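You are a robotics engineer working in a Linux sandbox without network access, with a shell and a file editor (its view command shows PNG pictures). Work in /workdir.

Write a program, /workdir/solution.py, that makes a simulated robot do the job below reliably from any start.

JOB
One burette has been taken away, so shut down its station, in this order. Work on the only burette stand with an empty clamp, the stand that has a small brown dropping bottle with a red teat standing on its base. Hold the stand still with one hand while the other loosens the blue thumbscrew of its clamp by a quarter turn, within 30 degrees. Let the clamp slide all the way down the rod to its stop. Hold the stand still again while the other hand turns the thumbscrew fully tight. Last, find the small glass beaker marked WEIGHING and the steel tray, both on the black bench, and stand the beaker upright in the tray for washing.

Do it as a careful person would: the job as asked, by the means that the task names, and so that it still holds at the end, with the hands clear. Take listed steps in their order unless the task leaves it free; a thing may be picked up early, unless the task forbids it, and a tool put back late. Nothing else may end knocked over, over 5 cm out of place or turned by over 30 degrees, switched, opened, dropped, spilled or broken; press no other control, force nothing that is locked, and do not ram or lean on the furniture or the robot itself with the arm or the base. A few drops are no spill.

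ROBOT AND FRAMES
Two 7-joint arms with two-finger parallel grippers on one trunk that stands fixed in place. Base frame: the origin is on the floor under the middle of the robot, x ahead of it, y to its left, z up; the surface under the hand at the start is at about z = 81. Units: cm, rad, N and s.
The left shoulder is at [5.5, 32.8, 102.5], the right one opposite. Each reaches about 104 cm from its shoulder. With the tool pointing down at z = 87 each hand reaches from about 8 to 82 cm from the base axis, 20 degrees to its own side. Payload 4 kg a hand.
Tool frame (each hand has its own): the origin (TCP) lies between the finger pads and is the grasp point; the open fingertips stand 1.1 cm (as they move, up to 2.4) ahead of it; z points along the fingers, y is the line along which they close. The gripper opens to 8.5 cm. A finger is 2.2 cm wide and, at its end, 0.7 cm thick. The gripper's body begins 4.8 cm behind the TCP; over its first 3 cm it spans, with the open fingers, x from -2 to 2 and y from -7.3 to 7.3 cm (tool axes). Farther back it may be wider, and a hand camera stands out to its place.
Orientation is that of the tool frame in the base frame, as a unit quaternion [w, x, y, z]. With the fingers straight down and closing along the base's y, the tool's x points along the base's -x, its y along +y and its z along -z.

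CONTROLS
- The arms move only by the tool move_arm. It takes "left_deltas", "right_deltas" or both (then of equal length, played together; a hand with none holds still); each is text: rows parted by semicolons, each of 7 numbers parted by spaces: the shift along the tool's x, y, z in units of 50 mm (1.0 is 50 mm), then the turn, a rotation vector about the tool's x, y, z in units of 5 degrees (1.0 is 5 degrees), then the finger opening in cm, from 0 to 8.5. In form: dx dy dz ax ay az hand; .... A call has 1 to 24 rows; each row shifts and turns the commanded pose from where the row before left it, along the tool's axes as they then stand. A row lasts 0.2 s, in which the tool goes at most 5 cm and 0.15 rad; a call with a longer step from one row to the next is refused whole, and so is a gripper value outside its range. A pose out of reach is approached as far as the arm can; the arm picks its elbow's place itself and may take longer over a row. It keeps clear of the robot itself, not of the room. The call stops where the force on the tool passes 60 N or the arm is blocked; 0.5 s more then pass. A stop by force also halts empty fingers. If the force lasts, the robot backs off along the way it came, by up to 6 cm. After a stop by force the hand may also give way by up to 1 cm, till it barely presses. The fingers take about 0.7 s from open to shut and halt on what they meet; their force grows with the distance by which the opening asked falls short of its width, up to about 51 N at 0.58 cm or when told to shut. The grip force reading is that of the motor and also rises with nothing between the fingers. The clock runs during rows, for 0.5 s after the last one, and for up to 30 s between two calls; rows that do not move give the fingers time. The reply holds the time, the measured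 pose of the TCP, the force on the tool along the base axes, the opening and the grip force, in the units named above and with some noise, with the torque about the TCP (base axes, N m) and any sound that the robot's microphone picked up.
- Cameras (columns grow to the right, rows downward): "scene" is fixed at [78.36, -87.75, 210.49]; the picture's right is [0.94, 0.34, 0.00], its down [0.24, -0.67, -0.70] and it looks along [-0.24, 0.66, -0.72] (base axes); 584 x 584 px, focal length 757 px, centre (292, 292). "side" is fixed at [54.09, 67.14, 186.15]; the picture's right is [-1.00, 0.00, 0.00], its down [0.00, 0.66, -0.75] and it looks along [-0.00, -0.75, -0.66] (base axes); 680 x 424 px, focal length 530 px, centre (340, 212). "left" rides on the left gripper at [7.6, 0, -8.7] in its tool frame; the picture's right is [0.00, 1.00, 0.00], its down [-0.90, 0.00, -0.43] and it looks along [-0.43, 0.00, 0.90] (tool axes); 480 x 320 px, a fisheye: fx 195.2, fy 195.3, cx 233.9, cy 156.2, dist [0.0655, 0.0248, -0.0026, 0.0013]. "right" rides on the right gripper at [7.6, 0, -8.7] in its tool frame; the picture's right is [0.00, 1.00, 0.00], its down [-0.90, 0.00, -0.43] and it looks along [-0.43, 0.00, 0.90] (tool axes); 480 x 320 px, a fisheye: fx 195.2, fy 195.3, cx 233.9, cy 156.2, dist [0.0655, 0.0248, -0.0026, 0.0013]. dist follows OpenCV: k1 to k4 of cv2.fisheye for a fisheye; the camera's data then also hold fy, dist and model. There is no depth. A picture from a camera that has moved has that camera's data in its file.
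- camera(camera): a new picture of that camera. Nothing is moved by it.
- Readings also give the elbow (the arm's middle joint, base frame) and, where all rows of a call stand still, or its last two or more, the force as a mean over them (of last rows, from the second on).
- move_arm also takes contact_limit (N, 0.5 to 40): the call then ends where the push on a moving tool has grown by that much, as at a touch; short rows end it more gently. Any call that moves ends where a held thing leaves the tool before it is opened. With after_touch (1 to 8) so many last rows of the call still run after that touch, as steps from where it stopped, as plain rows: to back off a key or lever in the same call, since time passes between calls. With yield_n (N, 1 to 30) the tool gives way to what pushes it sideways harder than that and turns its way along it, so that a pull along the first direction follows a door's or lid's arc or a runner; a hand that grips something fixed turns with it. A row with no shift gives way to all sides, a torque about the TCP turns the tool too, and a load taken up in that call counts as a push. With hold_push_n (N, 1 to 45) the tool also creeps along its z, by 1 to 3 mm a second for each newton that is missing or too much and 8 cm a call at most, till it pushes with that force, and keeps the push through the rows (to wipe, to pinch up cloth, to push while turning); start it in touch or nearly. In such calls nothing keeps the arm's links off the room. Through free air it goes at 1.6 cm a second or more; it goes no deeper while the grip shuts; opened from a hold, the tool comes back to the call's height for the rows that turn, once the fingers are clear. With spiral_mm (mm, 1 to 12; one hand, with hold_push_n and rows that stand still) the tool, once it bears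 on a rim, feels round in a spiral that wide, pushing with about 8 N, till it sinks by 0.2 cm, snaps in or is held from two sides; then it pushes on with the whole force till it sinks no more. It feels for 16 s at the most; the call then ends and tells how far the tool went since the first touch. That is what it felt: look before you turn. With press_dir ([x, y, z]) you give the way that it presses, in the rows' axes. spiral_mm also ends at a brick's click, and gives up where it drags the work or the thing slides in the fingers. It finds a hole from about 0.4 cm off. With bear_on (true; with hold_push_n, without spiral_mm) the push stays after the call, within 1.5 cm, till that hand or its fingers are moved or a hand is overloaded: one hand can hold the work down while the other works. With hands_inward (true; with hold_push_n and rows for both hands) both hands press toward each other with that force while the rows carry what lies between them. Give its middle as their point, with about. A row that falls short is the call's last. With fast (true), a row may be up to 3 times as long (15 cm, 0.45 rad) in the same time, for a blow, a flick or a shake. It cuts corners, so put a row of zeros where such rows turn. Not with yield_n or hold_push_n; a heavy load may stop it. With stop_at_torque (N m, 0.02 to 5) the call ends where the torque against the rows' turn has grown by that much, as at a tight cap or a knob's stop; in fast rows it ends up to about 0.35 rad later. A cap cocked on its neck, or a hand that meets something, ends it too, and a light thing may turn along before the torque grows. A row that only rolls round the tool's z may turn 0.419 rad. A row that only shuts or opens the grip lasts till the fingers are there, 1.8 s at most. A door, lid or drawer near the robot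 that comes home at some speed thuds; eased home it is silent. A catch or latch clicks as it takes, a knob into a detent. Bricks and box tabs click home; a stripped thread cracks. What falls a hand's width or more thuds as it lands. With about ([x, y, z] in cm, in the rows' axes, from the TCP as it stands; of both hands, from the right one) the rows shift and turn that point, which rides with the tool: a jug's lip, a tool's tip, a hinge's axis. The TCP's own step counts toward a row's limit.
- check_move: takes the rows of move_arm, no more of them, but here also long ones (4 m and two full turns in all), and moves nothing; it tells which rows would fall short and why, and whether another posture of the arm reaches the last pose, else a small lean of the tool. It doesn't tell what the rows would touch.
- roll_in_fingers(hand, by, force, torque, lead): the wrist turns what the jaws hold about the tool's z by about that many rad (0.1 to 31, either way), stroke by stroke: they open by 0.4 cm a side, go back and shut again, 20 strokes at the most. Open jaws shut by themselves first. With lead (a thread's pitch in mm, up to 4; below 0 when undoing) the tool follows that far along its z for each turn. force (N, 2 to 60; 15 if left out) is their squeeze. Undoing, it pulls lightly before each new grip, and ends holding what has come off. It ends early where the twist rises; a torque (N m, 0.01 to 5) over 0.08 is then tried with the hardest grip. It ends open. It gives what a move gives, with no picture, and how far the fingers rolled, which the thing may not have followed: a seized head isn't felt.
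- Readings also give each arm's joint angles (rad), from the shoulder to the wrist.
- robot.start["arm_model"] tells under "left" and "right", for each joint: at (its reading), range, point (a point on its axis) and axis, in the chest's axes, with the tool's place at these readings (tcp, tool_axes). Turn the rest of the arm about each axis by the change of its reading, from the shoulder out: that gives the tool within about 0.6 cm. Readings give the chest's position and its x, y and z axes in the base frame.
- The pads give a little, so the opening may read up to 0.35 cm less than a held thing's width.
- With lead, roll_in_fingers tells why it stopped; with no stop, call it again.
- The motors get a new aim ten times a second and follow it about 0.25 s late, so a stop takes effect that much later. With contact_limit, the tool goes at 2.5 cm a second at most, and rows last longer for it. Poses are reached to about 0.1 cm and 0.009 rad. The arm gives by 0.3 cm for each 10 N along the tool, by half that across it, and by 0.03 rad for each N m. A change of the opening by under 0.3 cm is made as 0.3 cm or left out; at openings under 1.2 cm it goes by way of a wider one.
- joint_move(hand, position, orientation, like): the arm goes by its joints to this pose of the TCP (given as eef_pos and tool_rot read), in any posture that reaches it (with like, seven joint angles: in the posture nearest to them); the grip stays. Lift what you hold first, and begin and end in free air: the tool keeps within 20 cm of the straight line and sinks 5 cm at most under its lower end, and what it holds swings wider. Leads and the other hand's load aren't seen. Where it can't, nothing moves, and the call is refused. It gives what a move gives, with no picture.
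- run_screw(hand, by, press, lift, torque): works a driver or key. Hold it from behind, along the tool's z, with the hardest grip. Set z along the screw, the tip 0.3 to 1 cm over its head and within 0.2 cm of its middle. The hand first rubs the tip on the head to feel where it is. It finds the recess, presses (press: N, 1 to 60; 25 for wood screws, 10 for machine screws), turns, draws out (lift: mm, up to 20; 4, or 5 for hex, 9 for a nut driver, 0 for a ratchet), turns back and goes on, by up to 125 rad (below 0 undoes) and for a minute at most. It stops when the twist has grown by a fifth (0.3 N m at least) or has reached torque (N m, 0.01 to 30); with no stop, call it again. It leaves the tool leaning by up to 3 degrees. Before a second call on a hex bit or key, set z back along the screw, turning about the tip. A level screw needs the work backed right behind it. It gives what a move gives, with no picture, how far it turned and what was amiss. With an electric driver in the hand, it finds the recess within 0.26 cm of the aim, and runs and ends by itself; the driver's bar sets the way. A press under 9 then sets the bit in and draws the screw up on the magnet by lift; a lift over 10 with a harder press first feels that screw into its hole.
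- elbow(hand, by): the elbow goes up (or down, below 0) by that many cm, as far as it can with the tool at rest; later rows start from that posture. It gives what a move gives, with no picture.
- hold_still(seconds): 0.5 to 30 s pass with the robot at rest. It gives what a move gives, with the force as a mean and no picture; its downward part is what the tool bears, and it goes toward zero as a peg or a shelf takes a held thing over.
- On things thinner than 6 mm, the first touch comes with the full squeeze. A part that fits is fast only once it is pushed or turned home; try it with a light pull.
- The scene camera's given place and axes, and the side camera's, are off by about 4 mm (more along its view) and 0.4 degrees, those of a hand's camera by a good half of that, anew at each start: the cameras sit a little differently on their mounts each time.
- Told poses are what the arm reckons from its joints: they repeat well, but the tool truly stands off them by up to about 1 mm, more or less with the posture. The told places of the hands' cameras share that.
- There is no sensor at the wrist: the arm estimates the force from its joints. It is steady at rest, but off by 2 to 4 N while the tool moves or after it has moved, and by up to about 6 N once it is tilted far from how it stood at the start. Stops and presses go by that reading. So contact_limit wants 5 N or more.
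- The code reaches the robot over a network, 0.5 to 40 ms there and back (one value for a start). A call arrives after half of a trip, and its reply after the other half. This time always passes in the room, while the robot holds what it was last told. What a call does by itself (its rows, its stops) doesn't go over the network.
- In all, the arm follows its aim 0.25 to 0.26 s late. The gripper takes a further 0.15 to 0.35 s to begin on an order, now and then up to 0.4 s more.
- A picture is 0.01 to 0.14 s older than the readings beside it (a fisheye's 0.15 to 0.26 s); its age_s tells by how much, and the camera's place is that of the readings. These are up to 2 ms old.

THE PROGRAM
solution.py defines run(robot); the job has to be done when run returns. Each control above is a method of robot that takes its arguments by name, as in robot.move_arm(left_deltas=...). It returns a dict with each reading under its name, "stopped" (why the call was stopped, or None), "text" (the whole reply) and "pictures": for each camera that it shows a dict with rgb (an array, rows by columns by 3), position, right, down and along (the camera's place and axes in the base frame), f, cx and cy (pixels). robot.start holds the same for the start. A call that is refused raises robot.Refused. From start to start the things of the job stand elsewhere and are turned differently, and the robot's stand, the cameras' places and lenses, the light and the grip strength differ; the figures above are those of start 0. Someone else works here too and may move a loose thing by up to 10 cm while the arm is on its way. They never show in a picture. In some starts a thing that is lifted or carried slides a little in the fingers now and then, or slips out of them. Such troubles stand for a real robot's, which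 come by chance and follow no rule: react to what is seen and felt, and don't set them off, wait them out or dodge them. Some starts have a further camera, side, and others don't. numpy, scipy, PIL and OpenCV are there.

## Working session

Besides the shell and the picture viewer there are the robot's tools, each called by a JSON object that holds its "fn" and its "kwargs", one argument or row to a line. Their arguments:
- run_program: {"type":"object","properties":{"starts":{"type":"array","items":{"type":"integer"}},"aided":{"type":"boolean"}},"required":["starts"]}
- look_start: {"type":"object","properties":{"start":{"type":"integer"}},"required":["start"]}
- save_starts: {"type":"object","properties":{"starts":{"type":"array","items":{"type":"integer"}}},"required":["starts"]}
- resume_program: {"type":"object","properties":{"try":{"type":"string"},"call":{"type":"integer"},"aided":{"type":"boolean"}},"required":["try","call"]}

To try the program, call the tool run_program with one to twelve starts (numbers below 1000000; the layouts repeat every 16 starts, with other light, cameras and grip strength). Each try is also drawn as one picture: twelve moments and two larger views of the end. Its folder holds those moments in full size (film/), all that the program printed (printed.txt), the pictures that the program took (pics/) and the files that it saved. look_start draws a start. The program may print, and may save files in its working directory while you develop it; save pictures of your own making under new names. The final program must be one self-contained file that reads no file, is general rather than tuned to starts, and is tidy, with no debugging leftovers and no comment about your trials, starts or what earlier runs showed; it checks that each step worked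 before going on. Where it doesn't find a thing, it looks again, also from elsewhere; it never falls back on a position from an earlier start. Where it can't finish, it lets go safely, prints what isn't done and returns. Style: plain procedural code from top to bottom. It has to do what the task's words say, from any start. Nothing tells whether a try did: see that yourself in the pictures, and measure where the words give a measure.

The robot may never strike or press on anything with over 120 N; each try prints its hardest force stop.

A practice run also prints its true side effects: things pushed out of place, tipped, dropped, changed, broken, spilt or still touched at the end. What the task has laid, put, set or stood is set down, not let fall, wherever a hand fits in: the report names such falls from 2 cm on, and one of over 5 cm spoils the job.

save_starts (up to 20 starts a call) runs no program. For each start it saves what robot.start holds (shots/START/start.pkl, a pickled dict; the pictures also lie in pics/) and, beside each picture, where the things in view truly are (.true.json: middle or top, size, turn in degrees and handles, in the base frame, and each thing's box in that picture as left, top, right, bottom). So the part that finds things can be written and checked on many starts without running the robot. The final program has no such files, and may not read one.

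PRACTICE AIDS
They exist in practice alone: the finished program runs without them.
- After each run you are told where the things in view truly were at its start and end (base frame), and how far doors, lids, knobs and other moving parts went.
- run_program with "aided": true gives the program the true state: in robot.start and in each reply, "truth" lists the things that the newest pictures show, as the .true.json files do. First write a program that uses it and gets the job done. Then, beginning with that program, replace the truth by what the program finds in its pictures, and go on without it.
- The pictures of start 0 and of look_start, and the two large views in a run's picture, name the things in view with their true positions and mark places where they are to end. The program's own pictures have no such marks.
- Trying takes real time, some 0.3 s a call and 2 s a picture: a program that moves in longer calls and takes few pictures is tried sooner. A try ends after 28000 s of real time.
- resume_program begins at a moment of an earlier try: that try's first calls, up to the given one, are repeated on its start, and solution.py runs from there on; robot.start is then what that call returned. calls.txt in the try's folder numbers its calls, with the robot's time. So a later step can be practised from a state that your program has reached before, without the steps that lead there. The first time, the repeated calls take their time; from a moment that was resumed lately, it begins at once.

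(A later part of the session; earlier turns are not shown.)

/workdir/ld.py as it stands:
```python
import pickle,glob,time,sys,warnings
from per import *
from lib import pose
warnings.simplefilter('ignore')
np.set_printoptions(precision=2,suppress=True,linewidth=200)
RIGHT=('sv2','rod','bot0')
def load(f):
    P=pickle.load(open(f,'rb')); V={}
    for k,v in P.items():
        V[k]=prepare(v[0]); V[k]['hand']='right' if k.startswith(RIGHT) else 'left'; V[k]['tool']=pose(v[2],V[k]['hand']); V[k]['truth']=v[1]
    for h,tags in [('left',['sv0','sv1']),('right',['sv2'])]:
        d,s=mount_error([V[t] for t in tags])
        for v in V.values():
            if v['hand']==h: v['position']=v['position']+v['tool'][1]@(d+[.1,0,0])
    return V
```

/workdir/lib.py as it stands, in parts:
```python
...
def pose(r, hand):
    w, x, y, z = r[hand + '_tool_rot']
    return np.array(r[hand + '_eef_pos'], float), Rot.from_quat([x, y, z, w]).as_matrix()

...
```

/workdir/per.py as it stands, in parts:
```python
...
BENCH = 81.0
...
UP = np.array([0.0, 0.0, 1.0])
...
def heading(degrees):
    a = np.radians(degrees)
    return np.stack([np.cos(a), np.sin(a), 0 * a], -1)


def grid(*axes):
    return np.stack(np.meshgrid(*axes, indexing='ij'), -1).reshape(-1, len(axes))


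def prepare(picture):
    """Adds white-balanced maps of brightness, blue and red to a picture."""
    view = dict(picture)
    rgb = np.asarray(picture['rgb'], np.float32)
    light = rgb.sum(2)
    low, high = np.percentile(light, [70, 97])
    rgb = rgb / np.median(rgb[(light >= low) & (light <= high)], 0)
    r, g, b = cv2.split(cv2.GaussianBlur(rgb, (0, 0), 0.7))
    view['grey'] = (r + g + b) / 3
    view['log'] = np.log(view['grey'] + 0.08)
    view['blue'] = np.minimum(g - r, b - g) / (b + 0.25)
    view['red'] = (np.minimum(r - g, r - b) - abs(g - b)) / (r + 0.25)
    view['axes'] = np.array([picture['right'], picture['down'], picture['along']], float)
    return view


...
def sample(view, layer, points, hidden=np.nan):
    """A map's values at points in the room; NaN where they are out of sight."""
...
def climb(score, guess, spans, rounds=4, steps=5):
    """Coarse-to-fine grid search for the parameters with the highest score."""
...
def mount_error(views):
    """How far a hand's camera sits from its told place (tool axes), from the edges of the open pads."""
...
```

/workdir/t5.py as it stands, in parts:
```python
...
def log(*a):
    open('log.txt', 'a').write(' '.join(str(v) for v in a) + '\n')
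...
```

View /workdir/v/a.png

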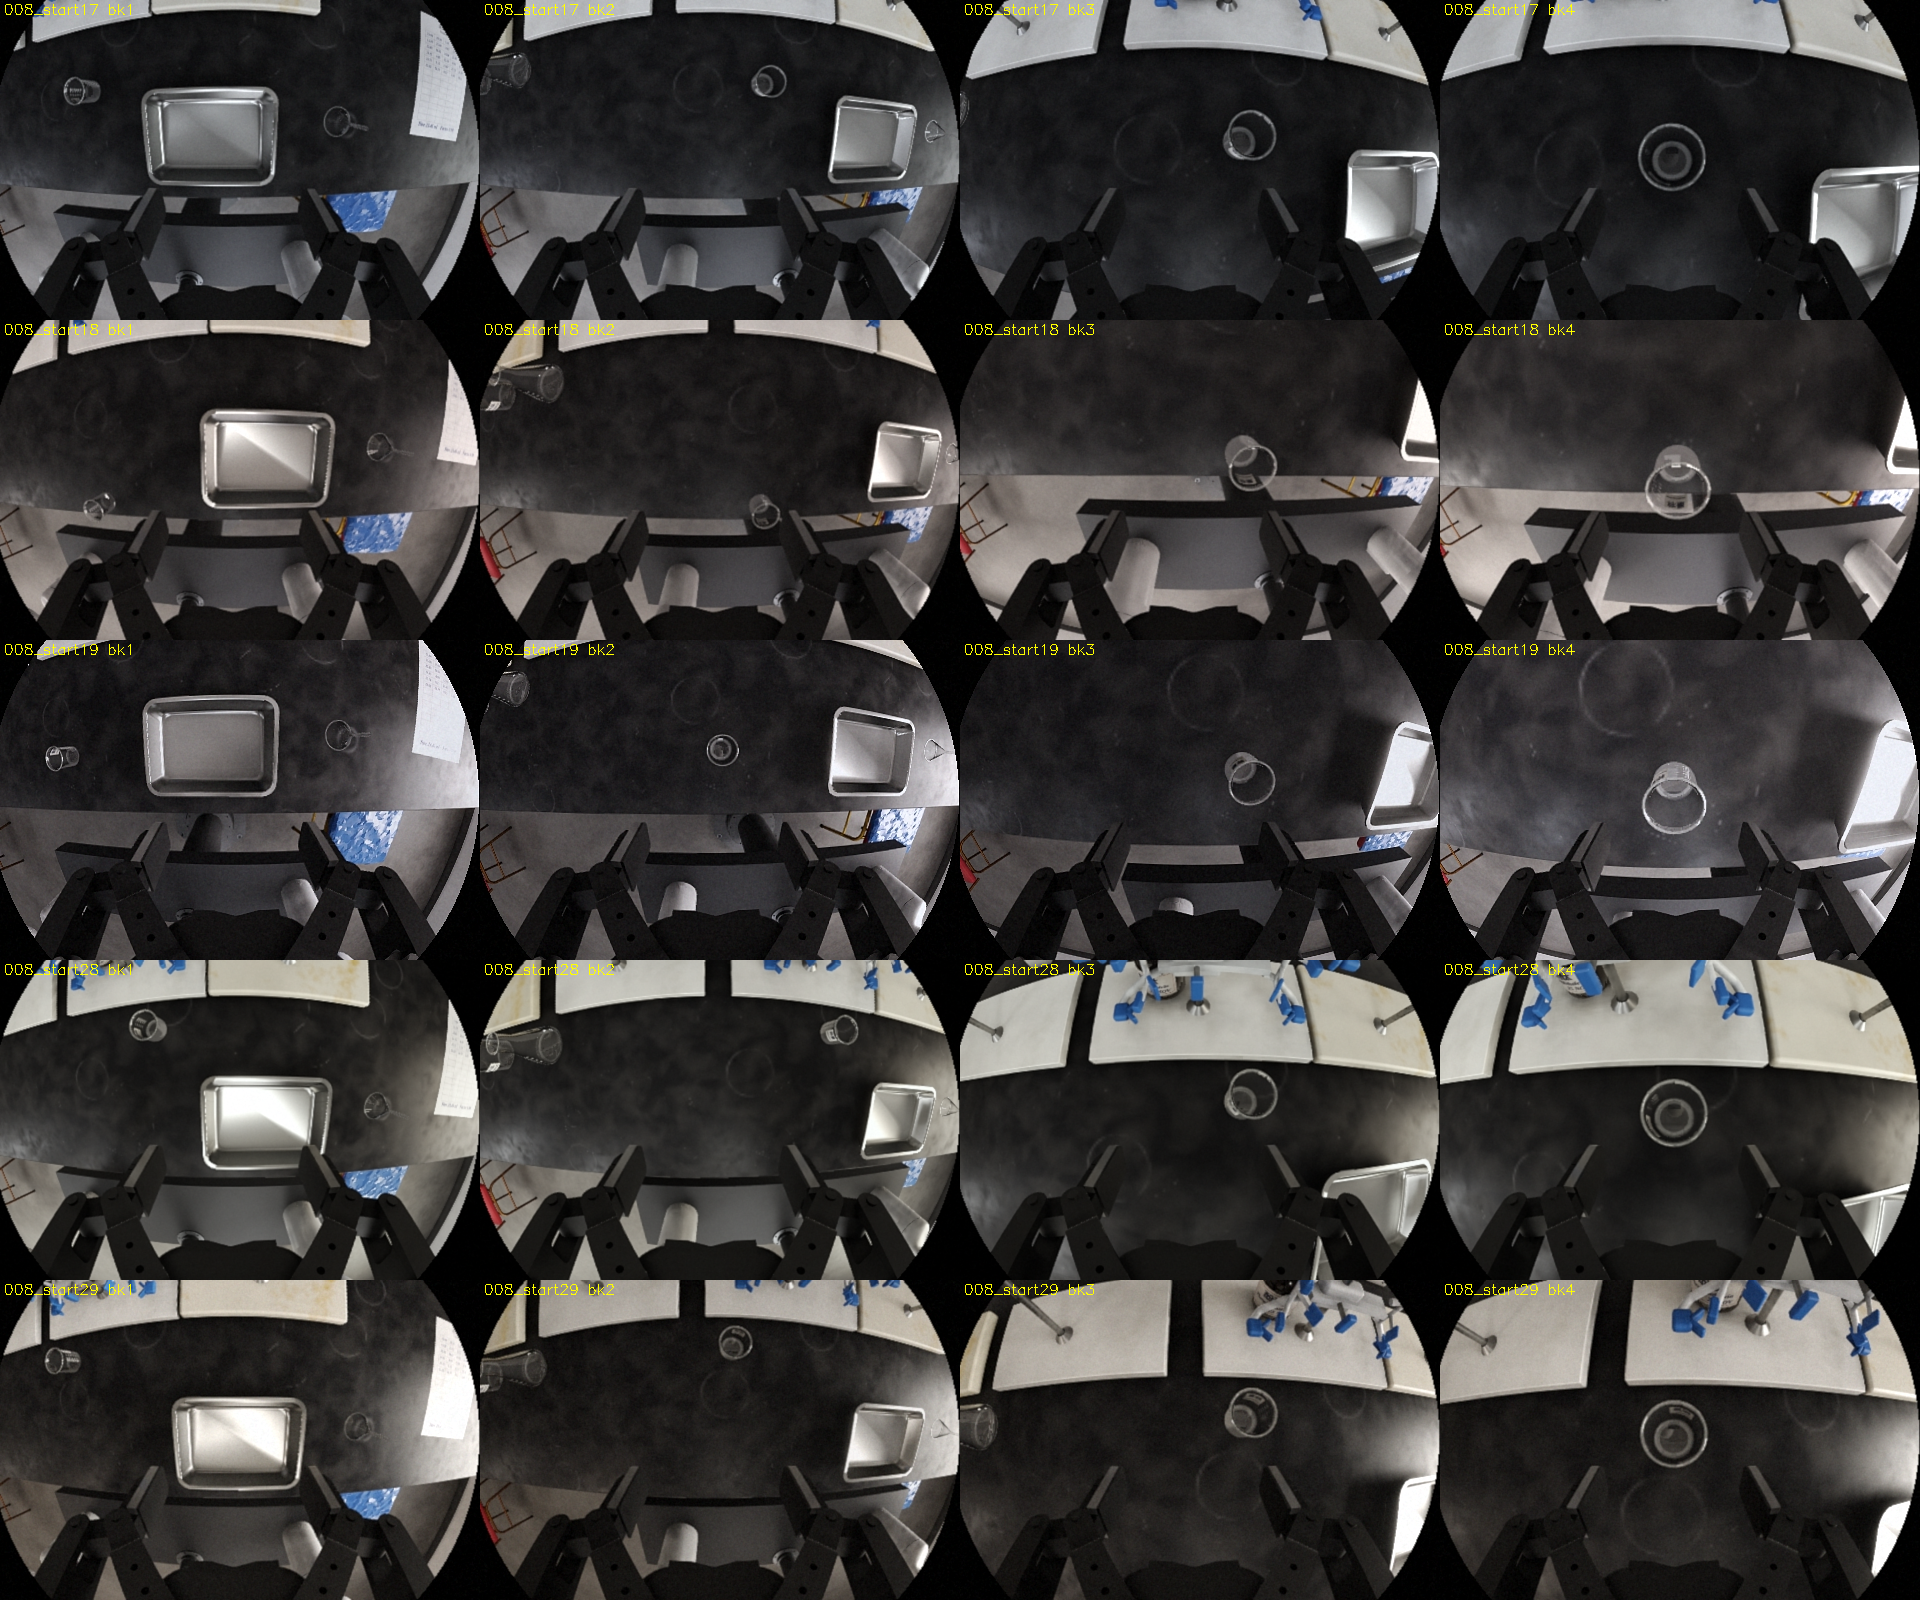

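```bash
cd /workdir; python3 - <<'E'
s=open('per.py').read()
s=s.replace("""    view['log'] = np.log(view['grey'] + 0.08)
""","""    view['log'] = np.log(cv2.GaussianBlur(light, (0, 0), 0.7) + 36)
""")
s+='''

BEAKER_RADIUS = 2.25
BEAKER_HEIGHT = 5.8
TRAY_HALF = np.array([11.0, 8.0])
TRAY_RIM = BENCH + 4.1


def rim_score(view, rims):
    """How much of each level circle (x, y, z, radius) shows as a thin bright line."""
    outward = heading(np.arange(0, 360, 15))
    middle, radius = rims[:, None, :3], rims[:, None, 3:]
    blur = np.linalg.norm(middle - view['position'], axis=-1, keepdims=True) * 2.5 / view['f']
    inner, line, outer = [sample(view, 'log', middle + (radius + k * blur) * outward) for k in (-1, 0, 1)]
    return np.nan_to_num(np.clip(line - np.maximum(inner, outer), -0.03, 0.12)).mean(1) / 0.12


def find_rims(views, xs, ys, floor):
    """The best few places for the rim of a small upright beaker."""
    rims = grid(xs, ys, [floor + BEAKER_HEIGHT], [BEAKER_RADIUS])
    scores = np.mean([rim_score(v, rims) for v in views], 0)
    found = []
    for _ in range(4):
        best = rims[np.argmax(scores)]
        found.append(climb(lambda r: np.mean([rim_score(v, r) for v in views], 0), best, [0.3, 0.3, 0.4, 0.1]))
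        scores[np.linalg.norm(rims - best, axis=1) < 4] = -1
    return sorted(found, key=lambda f: -f[1])


def tray_score(view, trays, blur):
    """How well the four sides of each tray (x, y, heading) stand out from the dark bench."""
    sides = []
    for turn, (reach, half) in zip((0, 90, 180, 270), (TRAY_HALF, TRAY_HALF[::-1]) * 2):
        out = heading(trays[:, 2:] + turn)
        edge = trays[:, None] * [1, 1, 0] + TRAY_RIM * UP + reach * out + np.cross(UP, out) * np.linspace(2.5 - half, half - 2.5, 5)[:, None]
        step = sample(view, 'log', edge - blur * out) - sample(view, 'log', edge + blur * out)
        sides.append(np.nan_to_num(np.clip(step, -0.3, 0.6)).mean(1) / 0.6)
    return np.array(sides)


def find_tray(views, xs, ys):
    def score(trays, blur):
        sides = np.mean([tray_score(v, trays, blur) for v in views], 0)
        return (sides.mean(0) + sides.min(0)) / 2
    tries = [grid(xs, ys, [yaw]) for yaw in np.arange(0, 180, 7.5)]
    scores = np.concatenate([score(t, 0.7) for t in tries])
    return climb(lambda t: score(t, 0.35), np.vstack(tries)[np.argmax(scores)], [0.8, 0.8, 5])
'''
open('per.py','w').write(s)
E
cat > e5.py <<'E'
from ld import *
for f in sorted(glob.glob('runs/0*8_*/pics.pkl')):
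    V=load(f); T=V['bk0']['truth']; bk=np.array(T['weighing beaker']['centre']); tr=np.array(T['steel tray']['centre'])
    sv=[V[k] for k in ['bk0','bk1','bk2']]
    t=time.time(); r=find_rims(sv,np.arange(26,68,.3),np.arange(-50,55,.3),BENCH)
    print(f[5:17],round(time.time()-t,1),[(x[:2]-bk[:2],x[2:],round(s,2)) for x,s in r[:3]])
    for tags in (['bk3'],['bk4'],['bk3','bk4']):
        r=find_rims([V[k] for k in tags],bk[0]+np.arange(-12,12,.15),bk[1]+np.arange(-12,12,.15),BENCH); print('    ',tags,[(x[:2]-bk[:2],x[2:],round(s,2)) for x,s in r[:2]])
    for tags in (['bk9'],['bk10']):
        r=find_rims([V[k] for k in tags],tr[0]+np.arange(-8,8,.15),tr[1]+np.arange(-11,11,.15),BENCH+.4); print('    ',tags,[(x[:2]-tr[:2],x[2:],round(s,2)) for x,s in r[:2]])
    t=time.time(); x,s=find_tray(sv,np.arange(28,66,.9),np.arange(-50,50,.9)); print('   tray',x-tr*[1,1,0],round(s,2),round(time.time()-t,1),end=' ')
    for k in ['bk6','bk7','bk10']:
        x,s=find_tray([V[k]],tr[0]+np.arange(-12,12,.9),tr[1]+np.arange(-12,12,.9)); print(k,x-tr*[1,1,0],round(s,2),end=' ')
    print()
E
python3 e5.py | sed 's/array//g; s/np.float64//g; s/np.float32//g'
```

```text
008_start17/ 1.0 [(([0.08, 0.17]), ([86.32,  2.44]), (0.91)), (([ -6.27, -46.07]), ([87.18,  2.42]), (0.3)), (([ -3.82, -30.84]), ([86.85,  2.29]), (0.14))]
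     ['bk3'] [(([-0.02,  0.34]), ([87.28,  2.32]), (0.89)), (([-4.44, -0.09]), ([87.  ,  2.16]), (0.17))]
     ['bk4'] [(([-0.17,  0.08]), ([87.12,  2.33]), (1.0)), (([-0.6 ,  9.13]), ([87.03,  2.31]), (0.21))]
     ['bk3', 'bk4'] [(([-0.09,  0.15]), ([86.78,  2.39]), (0.92)), (([-3.3 , -3.34]), ([86.35,  2.36]), (0.09))]
     ['bk9'] [(([ 0.1 , -0.07]), ([87.33,  2.39]), (0.91)), (([6.12, 5.84]), ([87.45,  2.12]), (0.2))]
     ['bk10'] [(([ 0.31, -0.07]), ([87.77,  2.36]), (0.98)), (([ 5.31, -8.15]), ([87.6 ,  2.31]), (0.31))]
   tray [ 3.1   0.05 45.62] 0.33 1.1 bk6 [11.45 10.55 52.5 ] 0.09 bk7 [-2.15 -3.6  -2.5 ] 0.23 bk10 [-2.6 -0.1 45. ] 0.36 
008_start18/ 1.0 [(([-0.05,  0.07]), ([86.58,  2.44]), (0.35)), (([ 13.04, -54.7 ]), ([86.85,  2.44]), (0.23)), (([ 19.88, -38.01]), ([87.3 ,  2.29]), (0.13))]
     ['bk3'] [(([0.09, 0.17]), ([87.  ,  2.37]), (0.98)), (([-3.82, -2.19]), ([87.15,  2.39]), (0.11))]
     ['bk4'] [(([ 0.51, -0.34]), ([87.28,  2.27]), (0.85)), (([-2.08, -4.27]), ([86.5 ,  2.16]), (0.13))]
     ['bk3', 'bk4'] [(([0.04, 0.11]), ([86.85,  2.38]), (0.48)), (([ 3.13, -3.11]), ([86.97,  2.24]), (0.07))]
     ['bk9'] [(([ 7.71, -7.94]), ([86.62,  2.09]), (0.25)), (([ 3.89, -6.2 ]), ([86.67,  2.1 ]), (0.2))]
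     ['bk10'] [(([-5.71,  8.09]), ([86.88,  2.06]), (0.36)), (([5.73, 8.07]), ([87.17,  2.06]), (0.31))]
   tray [ 2.85 -0.05 47.81] 0.32 1.4 bk6 [-10.3    6.05  64.69] 0.05 bk7 [-0.9  -0.45 90.62] 0.36 bk10 [-1.25  0.9  89.38] 0.55 
008_start19/ 1.1 [(([0.1 , 0.52]), ([86.1 ,  2.44]), (0.79)), (([  6.12, -37.14]), ([87.12,  2.19]), (0.18)), (([  6.03, -23.74]), ([86.5 ,  2.33]), (0.17))]
     ['bk3'] [(([0.17, 0.28]), ([87.17,  2.4 ]), (0.98)), (([9.06, 6.04]), ([86.87,  2.44]), (0.24))]
     ['bk4'] [(([0.15, 0.02]), ([86.8 ,  2.36]), (0.99)), (([9.  , 4.01]), ([86.55,  2.3 ]), (0.18))]
     ['bk3', 'bk4'] [(([-0.04,  0.02]), ([86.45,  2.42]), (0.98)), (([-1.05, -4.39]), ([86.5 ,  2.19]), (0.09))]
     ['bk9'] [(([ 0.34, -0.18]), ([87.75,  2.29]), (0.24)), (([-4.47,  6.85]), ([87.3 ,  2.16]), (0.19))]
     ['bk10'] [(([-4.4 , -8.17]), ([87.65,  2.4 ]), (0.28)), (([ 5.88, -8.51]), ([86.98,  2.13]), (0.25))]
   tray [-2.75  0.45 46.88] 0.34 1.4 bk6 [ 0.65  1.25 89.06] 0.09 bk7 [-1.65 -0.4  88.75] 0.38 bk10 [-1.2  -0.3  94.38] 0.4 
008_start20/ 1.0 [(([-0.02,  0.14]), ([86.4 ,  2.33]), (0.68)), (([ 10.29, -49.79]), ([86.87,  2.38]), (0.33)), (([ 12.58, -35.28]), ([86.17,  2.26]), (0.23))]
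     ['bk3'] [(([0.09, 0.28]), ([86.95,  2.37]), (0.98)), (([10.2 ,  3.62]), ([86.65,  2.29]), (0.14))]
     ['bk4'] [(([ 0.13, -0.11]), ([87.07,  2.33]), (0.82)), (([11.04, -0.9 ]), ([86.75,  2.26]), (0.12))]
     ['bk3', 'bk4'] [(([-0.19, -0.11]), ([86.35,  2.44]), (0.73)), (([ -5.46, -12.  ]), ([86.7,  2.1]), (0.07))]
     ['bk9'] [(([ 0.23, -0.14]), ([87.4 ,  2.29]), (0.38)), (([-4.21, -8.  ]), ([87.5 ,  2.26]), (0.2))]
     ['bk10'] [(([ 0.25, -0.18]), ([87.62,  2.39]), (0.58)), (([-5.39,  7.96]), ([86.65,  2.08]), (0.33))]
   tray [  3.2    0.25 132.81] 0.33 1.3 bk6 [ 2.65  0.55 88.12] 0.12 bk7 [-0.95 -0.35 90.94] 0.34 bk10 [-1.15 -0.2  95.62] 0.41 
008_start28/ 1.0 [(([-0.06,  0.16]), ([86.33,  2.42]), (0.91)), (([-13.01, -40.51]), ([87.1 ,  2.44]), (0.23)), (([-1.12, 53.44]), ([86.82,  2.43]), (0.18))]
     ['bk3'] [(([-0.22,  0.38]), ([87.33,  2.33]), (0.84)), (([11.25, -3.13]), ([86.4 ,  2.27]), (0.15))]
     ['bk4'] [(([-0.02, -0.17]), ([86.52,  2.42]), (1.0)), (([2.68, 3.32]), ([86.65,  2.26]), (0.11))]
     ['bk3', 'bk4'] [(([ 0.06, -0.07]), ([86.65,  2.39]), (0.58)), (([11.31, -3.21]), ([86.27,  2.24]), (0.09))]
     ['bk9'] [(([-0.07,  0.12]), ([87.15,  2.41]), (1.0)), (([-3.05,  9.93]), ([86.7 ,  2.23]), (0.18))]
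     ['bk10'] [(([ 0.21, -0.01]), ([87.7 ,  2.36]), (0.89)), (([ 5.46, -7.98]), ([87.62,  2.28]), (0.34))]
   tray [  3.     0.25 135.  ] 0.27 1.3 bk6 [9.8  9.25 0.  ] 0.07 bk7 [-2.45 -3.55 -2.19] 0.23 bk10 [-2.7  -0.1  46.25] 0.33 
008_start29/ 1.1 [(([0.07, 0.09]), ([86.45,  2.44]), (0.92)), (([-12.76, -55.84]), ([87.5 ,  2.44]), (0.25)), (([ -6.74, -29.1 ]), ([87.02,  2.22]), (0.12))]
     ['bk3'] [(([0.04, 0.38]), ([87.15,  2.35]), (0.95)), (([3.53, 5.18]), ([86.9,  2.2]), (0.19))]
     ['bk4'] [(([ 0.  , -0.04]), ([87.05,  2.35]), (1.0)), (([2.79, 9.08]), ([86.9 ,  2.23]), (0.19))]
     ['bk3', 'bk4'] [(([0.13, 0.06]), ([86.45,  2.44]), (0.94)), (([ 4.2 , -2.44]), ([86.27,  2.34]), (0.12))]
     ['bk9'] [(([ 0.1 , -0.05]), ([87.28,  2.4 ]), (0.9)), (([-5.64,  2.48]), ([86.47,  2.29]), (0.18))]
     ['bk10'] [(([ 0.36, -0.27]), ([87.55,  2.4 ]), (0.97)), (([ 5.63, -8.37]), ([86.95,  2.39]), (0.31))]
   tray [  3.     0.1  135.62] 0.29 1.3 bk6 [11.85 10.9  25.31] 0.05 bk7 [ 5.8   0.   46.88] 0.19 bk10 [-2.45 -0.3  44.06] 0.33 
```

```bash
cd /workdir; cat > e6.py <<'E'
from ld import *
ims=[]
for f in sorted(glob.glob('runs/0*8_*/pics.pkl'))[:3]:
    V=load(f); T=V['bk0']['truth']; tr=np.array(T['steel tray']['centre']); row=[]
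    for k in ['bk1','bk0','bk2','bk7','bk9']:
        pts=grid(tr[0]-np.arange(-11,11,.08),tr[1]-np.arange(-14,14,.08),[85.1])
        im=sample(V[k],'log',pts,None).reshape(275,350); im=np.uint8(np.clip((im-4)*90,0,255)); im=cv2.cvtColor(im,cv2.COLOR_GRAY2BGR)
        cv2.rectangle(im,(int(3/.08),int(3/.08)),(int(25/.08),int(19/.08)),(0,0,255),1); row.append(im)
    ims.append(np.hstack(row))
cv2.imwrite('v/a.png',np.vstack(ims))
E
python3 e6.py
```

```text
(no output)
```

View /workdir/v/a.png

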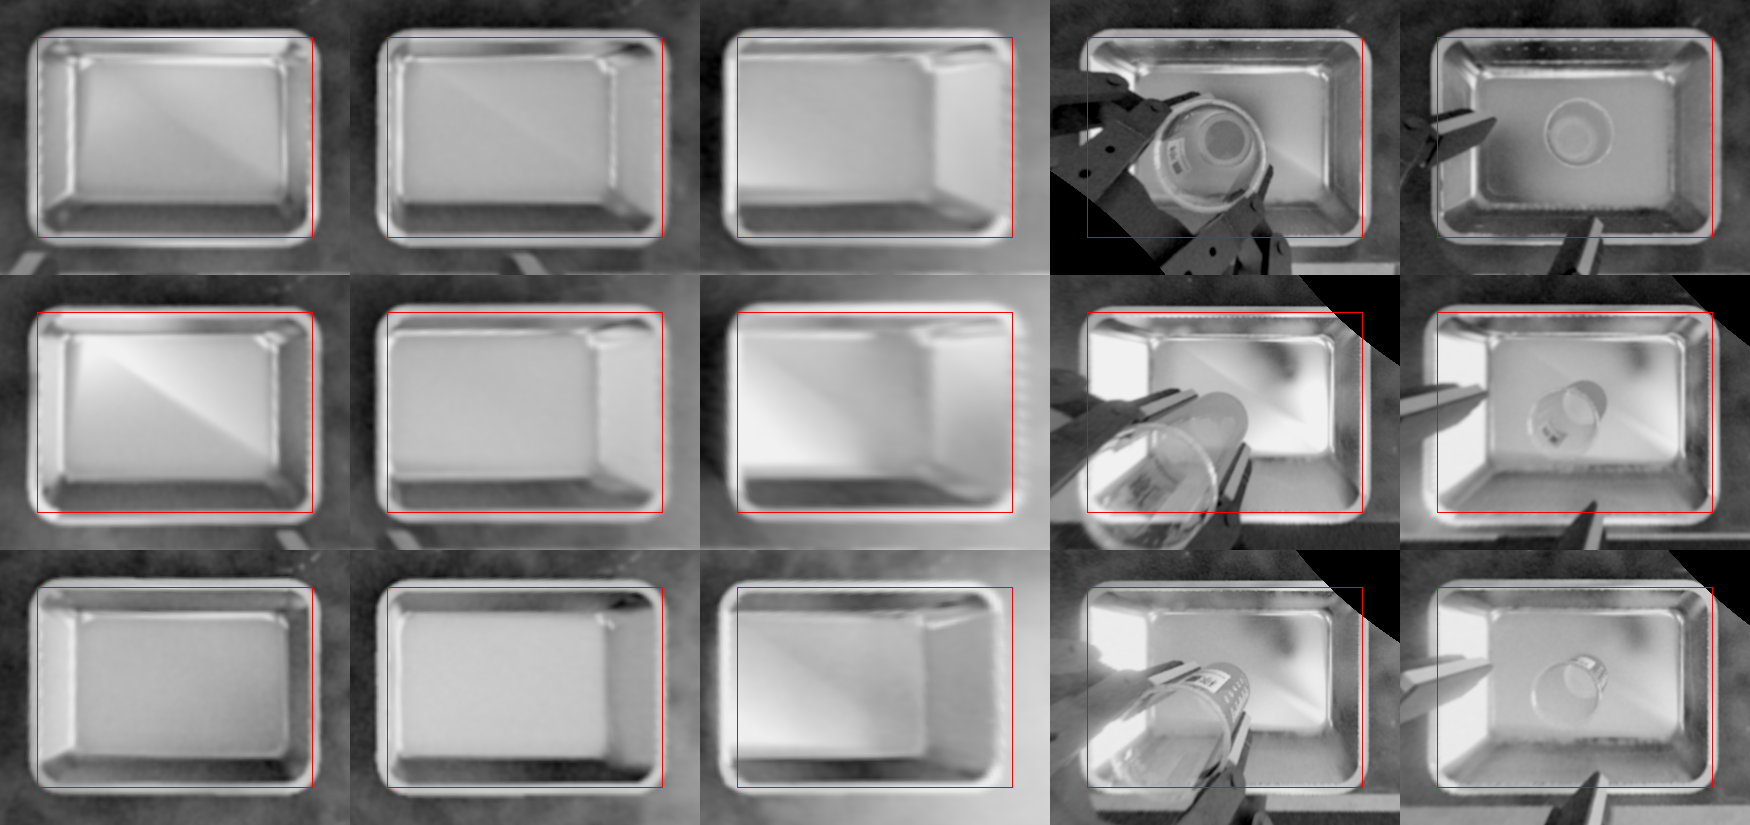

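```bash
cd /workdir; sed -i 's/BEAKER_RADIUS = 2.25/BEAKER_RADIUS = 2.4/; s/BEAKER_HEIGHT = 5.8/BEAKER_HEIGHT = 5.6/; s/np.array(\[11.0, 8.0\])/np.array([11.7, 8.7])/' per.py; python3 e5.py | sed 's/array//g; s/np.float64//g; s/np.float32//g' | grep -E "start|tray"; python3 - <<'E'
import json,glob
seen={}
for f in glob.glob('shots/*/pics/*.true.json'):
    s=f.split('/')[1]; T=json.load(open(f)); T=T if isinstance(T,list) else list(T.values())[0]
    ts=[t for t in T if t['name']=='steel tray' and 'centre' in t]
    if not ts: continue
    off=[ts[0]['centre'][0]-42,ts[0]['centre'][1]+20]
    for t in T:
        c=t.get('centre')
        if c and c[2]<97 and t['name']!='weighing beaker': seen[(t['name'],round(c[0]-off[0]),round(c[1]-off[1]))]=(c[2],t.get('size'))
for k,v in sorted(seen.items(),key=lambda kv:kv[0][2]): print(k,v)
E
cat > e7.py <<'E'
from ld import *
for f in sorted(glob.glob('runs/0*8_*/pics.pkl'))[:6]:
    P=pickle.load(open(f,'rb')); o={'left':[],'right':[]}
    for k,v in P.items():
        h='right' if k.startswith(RIGHT) else 'left'
        if v[2][h+'_grip_width']<8.3: continue
        w=prepare(v[0]); w['tool']=pose(v[2],h); d,s=mount_error([w]); o[h].append((k,d,s))
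    for h in o:
        m=np.median([d for k,d,s in o[h]],0); print(h,m,' '.join('%s:%.2f/%.2f'%(k,np.linalg.norm(d-m),s) for k,d,s in o[h]))
E
python3 e7.py
```

```text
008_start17/ 0.8 [(([0.1 , 0.17]), ([86.4 ,  2.46]), (0.92)), (([ -6.39, -46.73]), ([85.97,  2.54]), (0.37)), (([ -5.34, -16.59]), ([86.45,  2.23]), (0.15))]
   tray [ 0.1   0.25 91.25] 0.69 1.0 bk6 [11.55  8.55 61.56] 0.09 bk7 [-3.05 -2.6  -1.88] 0.22 bk10 [-0.15 -0.15 89.38] 0.52 
008_start18/ 0.7 [(([-0.07,  0.05]), ([86.55,  2.44]), (0.35)), (([ 13.08, -55.19]), ([86.35,  2.56]), (0.25)), (([24.96, 38.64]), ([87.15,  2.59]), (0.24))]
   tray [ 0.05  0.1  90.94] 0.59 1.0 bk6 [ -2.6    6.65 146.88] 0.04 bk7 [-0.4  -0.15 89.38] 0.25 bk10 [-0.5  -0.1  89.38] 1.0 
008_start19/ 0.7 [(([0.04, 0.52]), ([86.1 ,  2.47]), (0.81)), (([  3.1 , -53.66]), ([86.52,  2.51]), (0.27)), (([ -9.5 , -27.11]), ([86.47,  2.39]), (0.17))]
   tray [ 0.2   0.4  89.69] 0.75 1.0 bk6 [ 2.7   0.8  97.81] 0.07 bk7 [ 0.    0.2  92.81] 0.25 bk10 [ 0.  0. 90.] 1.0 
008_start20/ 0.8 [(([-0.02,  0.14]), ([86.4 ,  2.33]), (0.68)), (([ 10.4 , -49.63]), ([87.23,  2.41]), (0.33)), (([ 12.26, -35.56]), ([85.9 ,  2.48]), (0.25))]
   tray [ 0.3   0.25 89.06] 0.67 0.9 bk6 [ 6.5   2.7  -5.31] 0.12 bk7 [-0.05 -0.1  90.  ] 0.27 bk10 [-0.1  -0.05 89.38] 1.0 
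008_start28/ 0.7 [(([-0.06,  0.16]), ([86.32,  2.42]), (0.91)), (([-13.18, -41.23]), ([86.25,  2.54]), (0.24)), (([-1.57, 53.12]), ([87.1 ,  2.58]), (0.21))]
   tray [ 0.15  0.1  90.  ] 0.46 0.9 bk6 [ 11.05  10.6  140.31] 0.08 bk7 [-0.3  -0.05 89.69] 0.22 bk10 [-0.05 -0.1  91.25] 0.55 
008_start29/ 0.7 [(([0.07, 0.11]), ([86.45,  2.46]), (0.93)), (([-12.81, -55.99]), ([87.35,  2.42]), (0.25)), (([-22.11, -26.34]), ([86.5 ,  2.36]), (0.15))]
   tray [ 0.1   0.1  91.56] 0.54 0.9 bk6 [10.2  9.1  5. ] 0.03 bk7 [-0.3  -0.15 90.  ] 0.22 bk10 [ 0.05 -0.25 90.94] 0.55 
left [-0.25  0.14  0.66] sv0:0.03/0.62 sv1:0.03/0.45 top0:0.05/0.74 top1:0.05/0.69 top2:0.06/0.80 top3:0.06/0.77 mid0:0.84/0.59 mid1:0.03/0.51 bot1:0.05/0.61 bot2:0.06/0.67 bot8:0.07/0.64 bk1:0.03/0.51 bk0:0.06/0.50 bk2:0.05/0.46 bk3:0.04/0.44 bk4:0.04/0.43 bk10:0.06/0.64
right [-0.    0.24 -0.24] sv2:0.07/0.50 rod0:0.01/0.67 bot0:0.01/0.70
left [-0.11  0.01  0.56] sv0:0.07/0.54 sv1:0.04/0.56 top0:0.06/0.65 top1:0.06/0.62 top2:0.07/0.76 top3:0.10/0.72 mid0:0.83/0.51 mid1:0.03/0.50 bot1:0.03/0.60 bot2:0.06/0.65 bot8:0.04/0.64 bk1:0.08/0.48 bk0:0.06/0.49 bk2:0.03/0.45 bk3:0.07/0.47 bk4:0.10/0.34 bk10:0.06/0.54
right [-0.17  0.07  0.21] sv2:0.02/0.44 rod0:0.03/0.65 bot0:0.04/0.69
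left [-0.42 -0.03  0.09] sv0:0.06/0.75 sv1:0.05/0.47 top0:0.05/0.70 top1:0.05/0.69 top2:0.08/0.76 top3:0.04/0.69 mid0:1.02/0.57 mid1:0.05/0.52 bot1:0.03/0.67 bot2:0.07/0.64 bot8:0.05/0.66 bk1:0.03/0.51 bk0:0.01/0.51 bk2:0.02/0.49 bk3:0.89/0.48 bk4:1.05/0.46 bk10:0.13/0.52
right [-0.32 -0.06  0.57] sv2:0.03/0.48 rod0:0.06/0.67 bot0:0.01/0.70
left [-0.05  0.19 -0.12] sv0:0.05/0.57 sv1:0.03/0.50 top0:0.05/0.73 top1:0.04/0.71 top2:0.12/0.78 top3:0.05/0.72 mid0:1.01/0.54 mid1:0.06/0.52 bot1:0.09/0.66 bot2:0.12/0.67 bot8:0.01/0.65 bk1:0.04/0.47 bk0:0.04/0.46 bk2:0.06/0.45 bk3:1.60/0.51 bk4:0.89/0.34 bk10:0.07/0.51
right [-0.28  0.11  0.74] sv2:0.03/0.56 rod0:0.01/0.70 bot0:0.03/0.75
left [-0.47  0.17  0.54] sv0:0.03/0.52 sv1:0.04/0.75 top0:0.04/0.69 top1:0.06/0.65 top2:0.12/0.78 top3:0.06/0.74 mid0:0.93/0.59 mid1:0.04/0.48 bot1:0.04/0.64 bot2:0.08/0.72 bot8:0.04/0.64 bk1:0.05/0.42 bk0:0.04/0.42 bk2:0.03/0.44 bk3:0.03/0.40 bk4:0.05/0.39 bk10:0.08/0.63
right [0.02 0.21 0.07] sv2:0.00/0.48 rod0:0.07/0.65 bot0:0.07/0.69
left [-0.35  0.04  0.5 ] sv0:0.03/0.58 sv1:0.04/0.68 top0:0.04/0.65 top1:0.05/0.64 top2:0.08/0.73 top3:0.04/0.68 mid0:0.93/0.61 mid1:0.04/0.53 bot1:0.03/0.60 bot2:0.04/0.64 bot8:0.02/0.60 bk1:1.33/0.31 bk0:0.03/0.42 bk2:0.01/0.39 bk3:0.04/0.43 bk4:0.02/0.39 bk10:0.10/0.64
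right [-0.29 -0.08  0.19] sv2:0.01/0.54 rod0:0.04/0.65 bot0:0.04/0.70Traceback (most recent call last):
  File "<stdin>", line 5, in <module>
TypeError: 'float' object is not iterable
```

```bash
cd /workdir; cat > e8.py <<'E'
from ld import *
for f in sorted(glob.glob('runs/0*8_*/pics.pkl'))[:6]:
    P=pickle.load(open(f,'rb'))
    for k in ['sv0','top3','mid0','bk3','sv2']:
        h='right' if k.startswith(RIGHT) else 'left'
        p,R=pose(P[k][2],h); c=P[k][0]; print(k,R.T@(c['position']-p),(R.T@c['along']*100),(R.T@c['right']*100),c['age_s'])
E
python3 e8.py | head -20; grep -B1 "pic mid0" runs/008_start17/log.txt | cut -c1-250;  python3 - <<'E'
import json,glob,pickle
seen={}
for f in glob.glob('shots/*/pics/*.true.json'):
    T=json.load(open(f)); T=T if isinstance(T,list) else [v for v in T.values() if isinstance(v,list) and v and isinstance(v[0],dict)][0]
    ts=[t for t in T if t['name']=='steel tray' and 'centre' in t and 'top' not in t]
    if not ts: continue
    off=[ts[0]['centre'][0]-42,ts[0]['centre'][1]+20]
    for t in T:
        c=t.get('centre')
        if c and c[2]<97 and t['name']!='weighing beaker': seen[(t['name'],round(c[0]-off[0]),round(c[1]-off[1]))]=(c[2],t.get('size'))
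for k,v in sorted(seen.items(),key=lambda kv:kv[0][2]): print(k,v)
E
```

```text
sv0 [ 7.61  0.07 -8.76] [-43.01  -0.16  90.28] [  0.05 100.     0.2 ] 0.185
top3 [ 7.63  0.03 -8.72] [-43.02  -0.17  90.26] [  0.07 100.     0.23] 0.196
mid0 [ 7.62 -0.01 -8.71] [-43.16   0.03  90.2 ] [  0.12 100.     0.03] 0.192
bk3 [ 7.59 -0.   -8.79] [-42.98   0.03  90.29] [  0.27 100.     0.09] 0.212
sv2 [ 7.5   0.06 -8.74] [-43.06   0.02  90.25] [  0.12 100.     0.03] 0.238
sv0 [ 7.63 -0.02 -8.67] [-43.    -0.05  90.28] [  0.   100.01   0.05] 0.255
top3 [ 7.59  0.01 -8.67] [-42.95  -0.22  90.31] [ -0.12 100.     0.18] 0.23
mid0 [ 7.61  0.02 -8.69] [-43.08   0.02  90.25] [-0.04 99.99 -0.03] 0.243
bk3 [ 7.63  0.01 -8.77] [-43.04  -0.03  90.27] [ -0.   100.     0.04] 0.249
sv2 [ 7.6   0.07 -8.67] [-42.88  -0.01  90.34] [ -0.02 100.    -0.02] 0.168
sv0 [ 7.62 -0.01 -8.71] [-43.03   0.04  90.28] [  0.08 100.    -0.  ] 0.244
top3 [ 7.63  0.02 -8.68] [-43.1    0.05  90.23] [  0.13 100.     0.01] 0.246
mid0 [ 7.65  0.04 -8.69] [-43.23   0.09  90.17] [  0.12 100.    -0.03] 0.241
bk3 [ 7.57  0.04 -8.76] [-43.05   0.01  90.26] [ -0.08 100.    -0.05] 0.229
sv2 [ 7.57  0.06 -8.65] [-43.22  -0.1   90.18] [  0.01 100.     0.11] 0.219
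sv0 [ 7.6  -0.05 -8.75] [-42.8    0.02  90.38] [-0.03 99.99 -0.04] 0.207
top3 [ 7.66  0.01 -8.72] [-42.98  -0.1   90.29] [ -0.08 100.     0.08] 0.209
mid0 [ 7.62  0.02 -8.72] [-42.93  -0.11  90.32] [-0.04 99.99  0.09] 0.196
bk3 [ 7.58 -0.02 -8.76] [-42.95  -0.01  90.3 ] [ -0.05 100.    -0.01] 0.185
sv2 [ 7.54 -0.03 -8.73] [-42.96   0.06  90.29] [ -0.04 100.    -0.09] 0.194
mv err 0.11 0.002 left t=55.4 p=[ 54.9   20.79 106.01] z=[ 0.936 -0.081 -0.342] x=[ 0.34  -0.031  0.94 ] F=[-1.5, -0.6, 0.9] M=[-0.12, -0.05, 0.04] w=8.51 g=0.1 q=[ 0.13  0.18 -0.36  2.46 -0.57 -0.79  0.35] el=[13.41, 32.6, 143.89] st=None
  pic mid0 [([73.1, 15.6, 111.9], 0), ([67.9, 16.3, 91.4], 90.2), ([51.7, 14.8, 84.0], 0), ([42.0, -10.0, 83.1], 0)]
('small glass funnel', 45, -45) (86.1, [6.0, 5.7, 10.1])
('steel tray', 42, -20) (83.1, [22.0, 16.0, 4.2])
```

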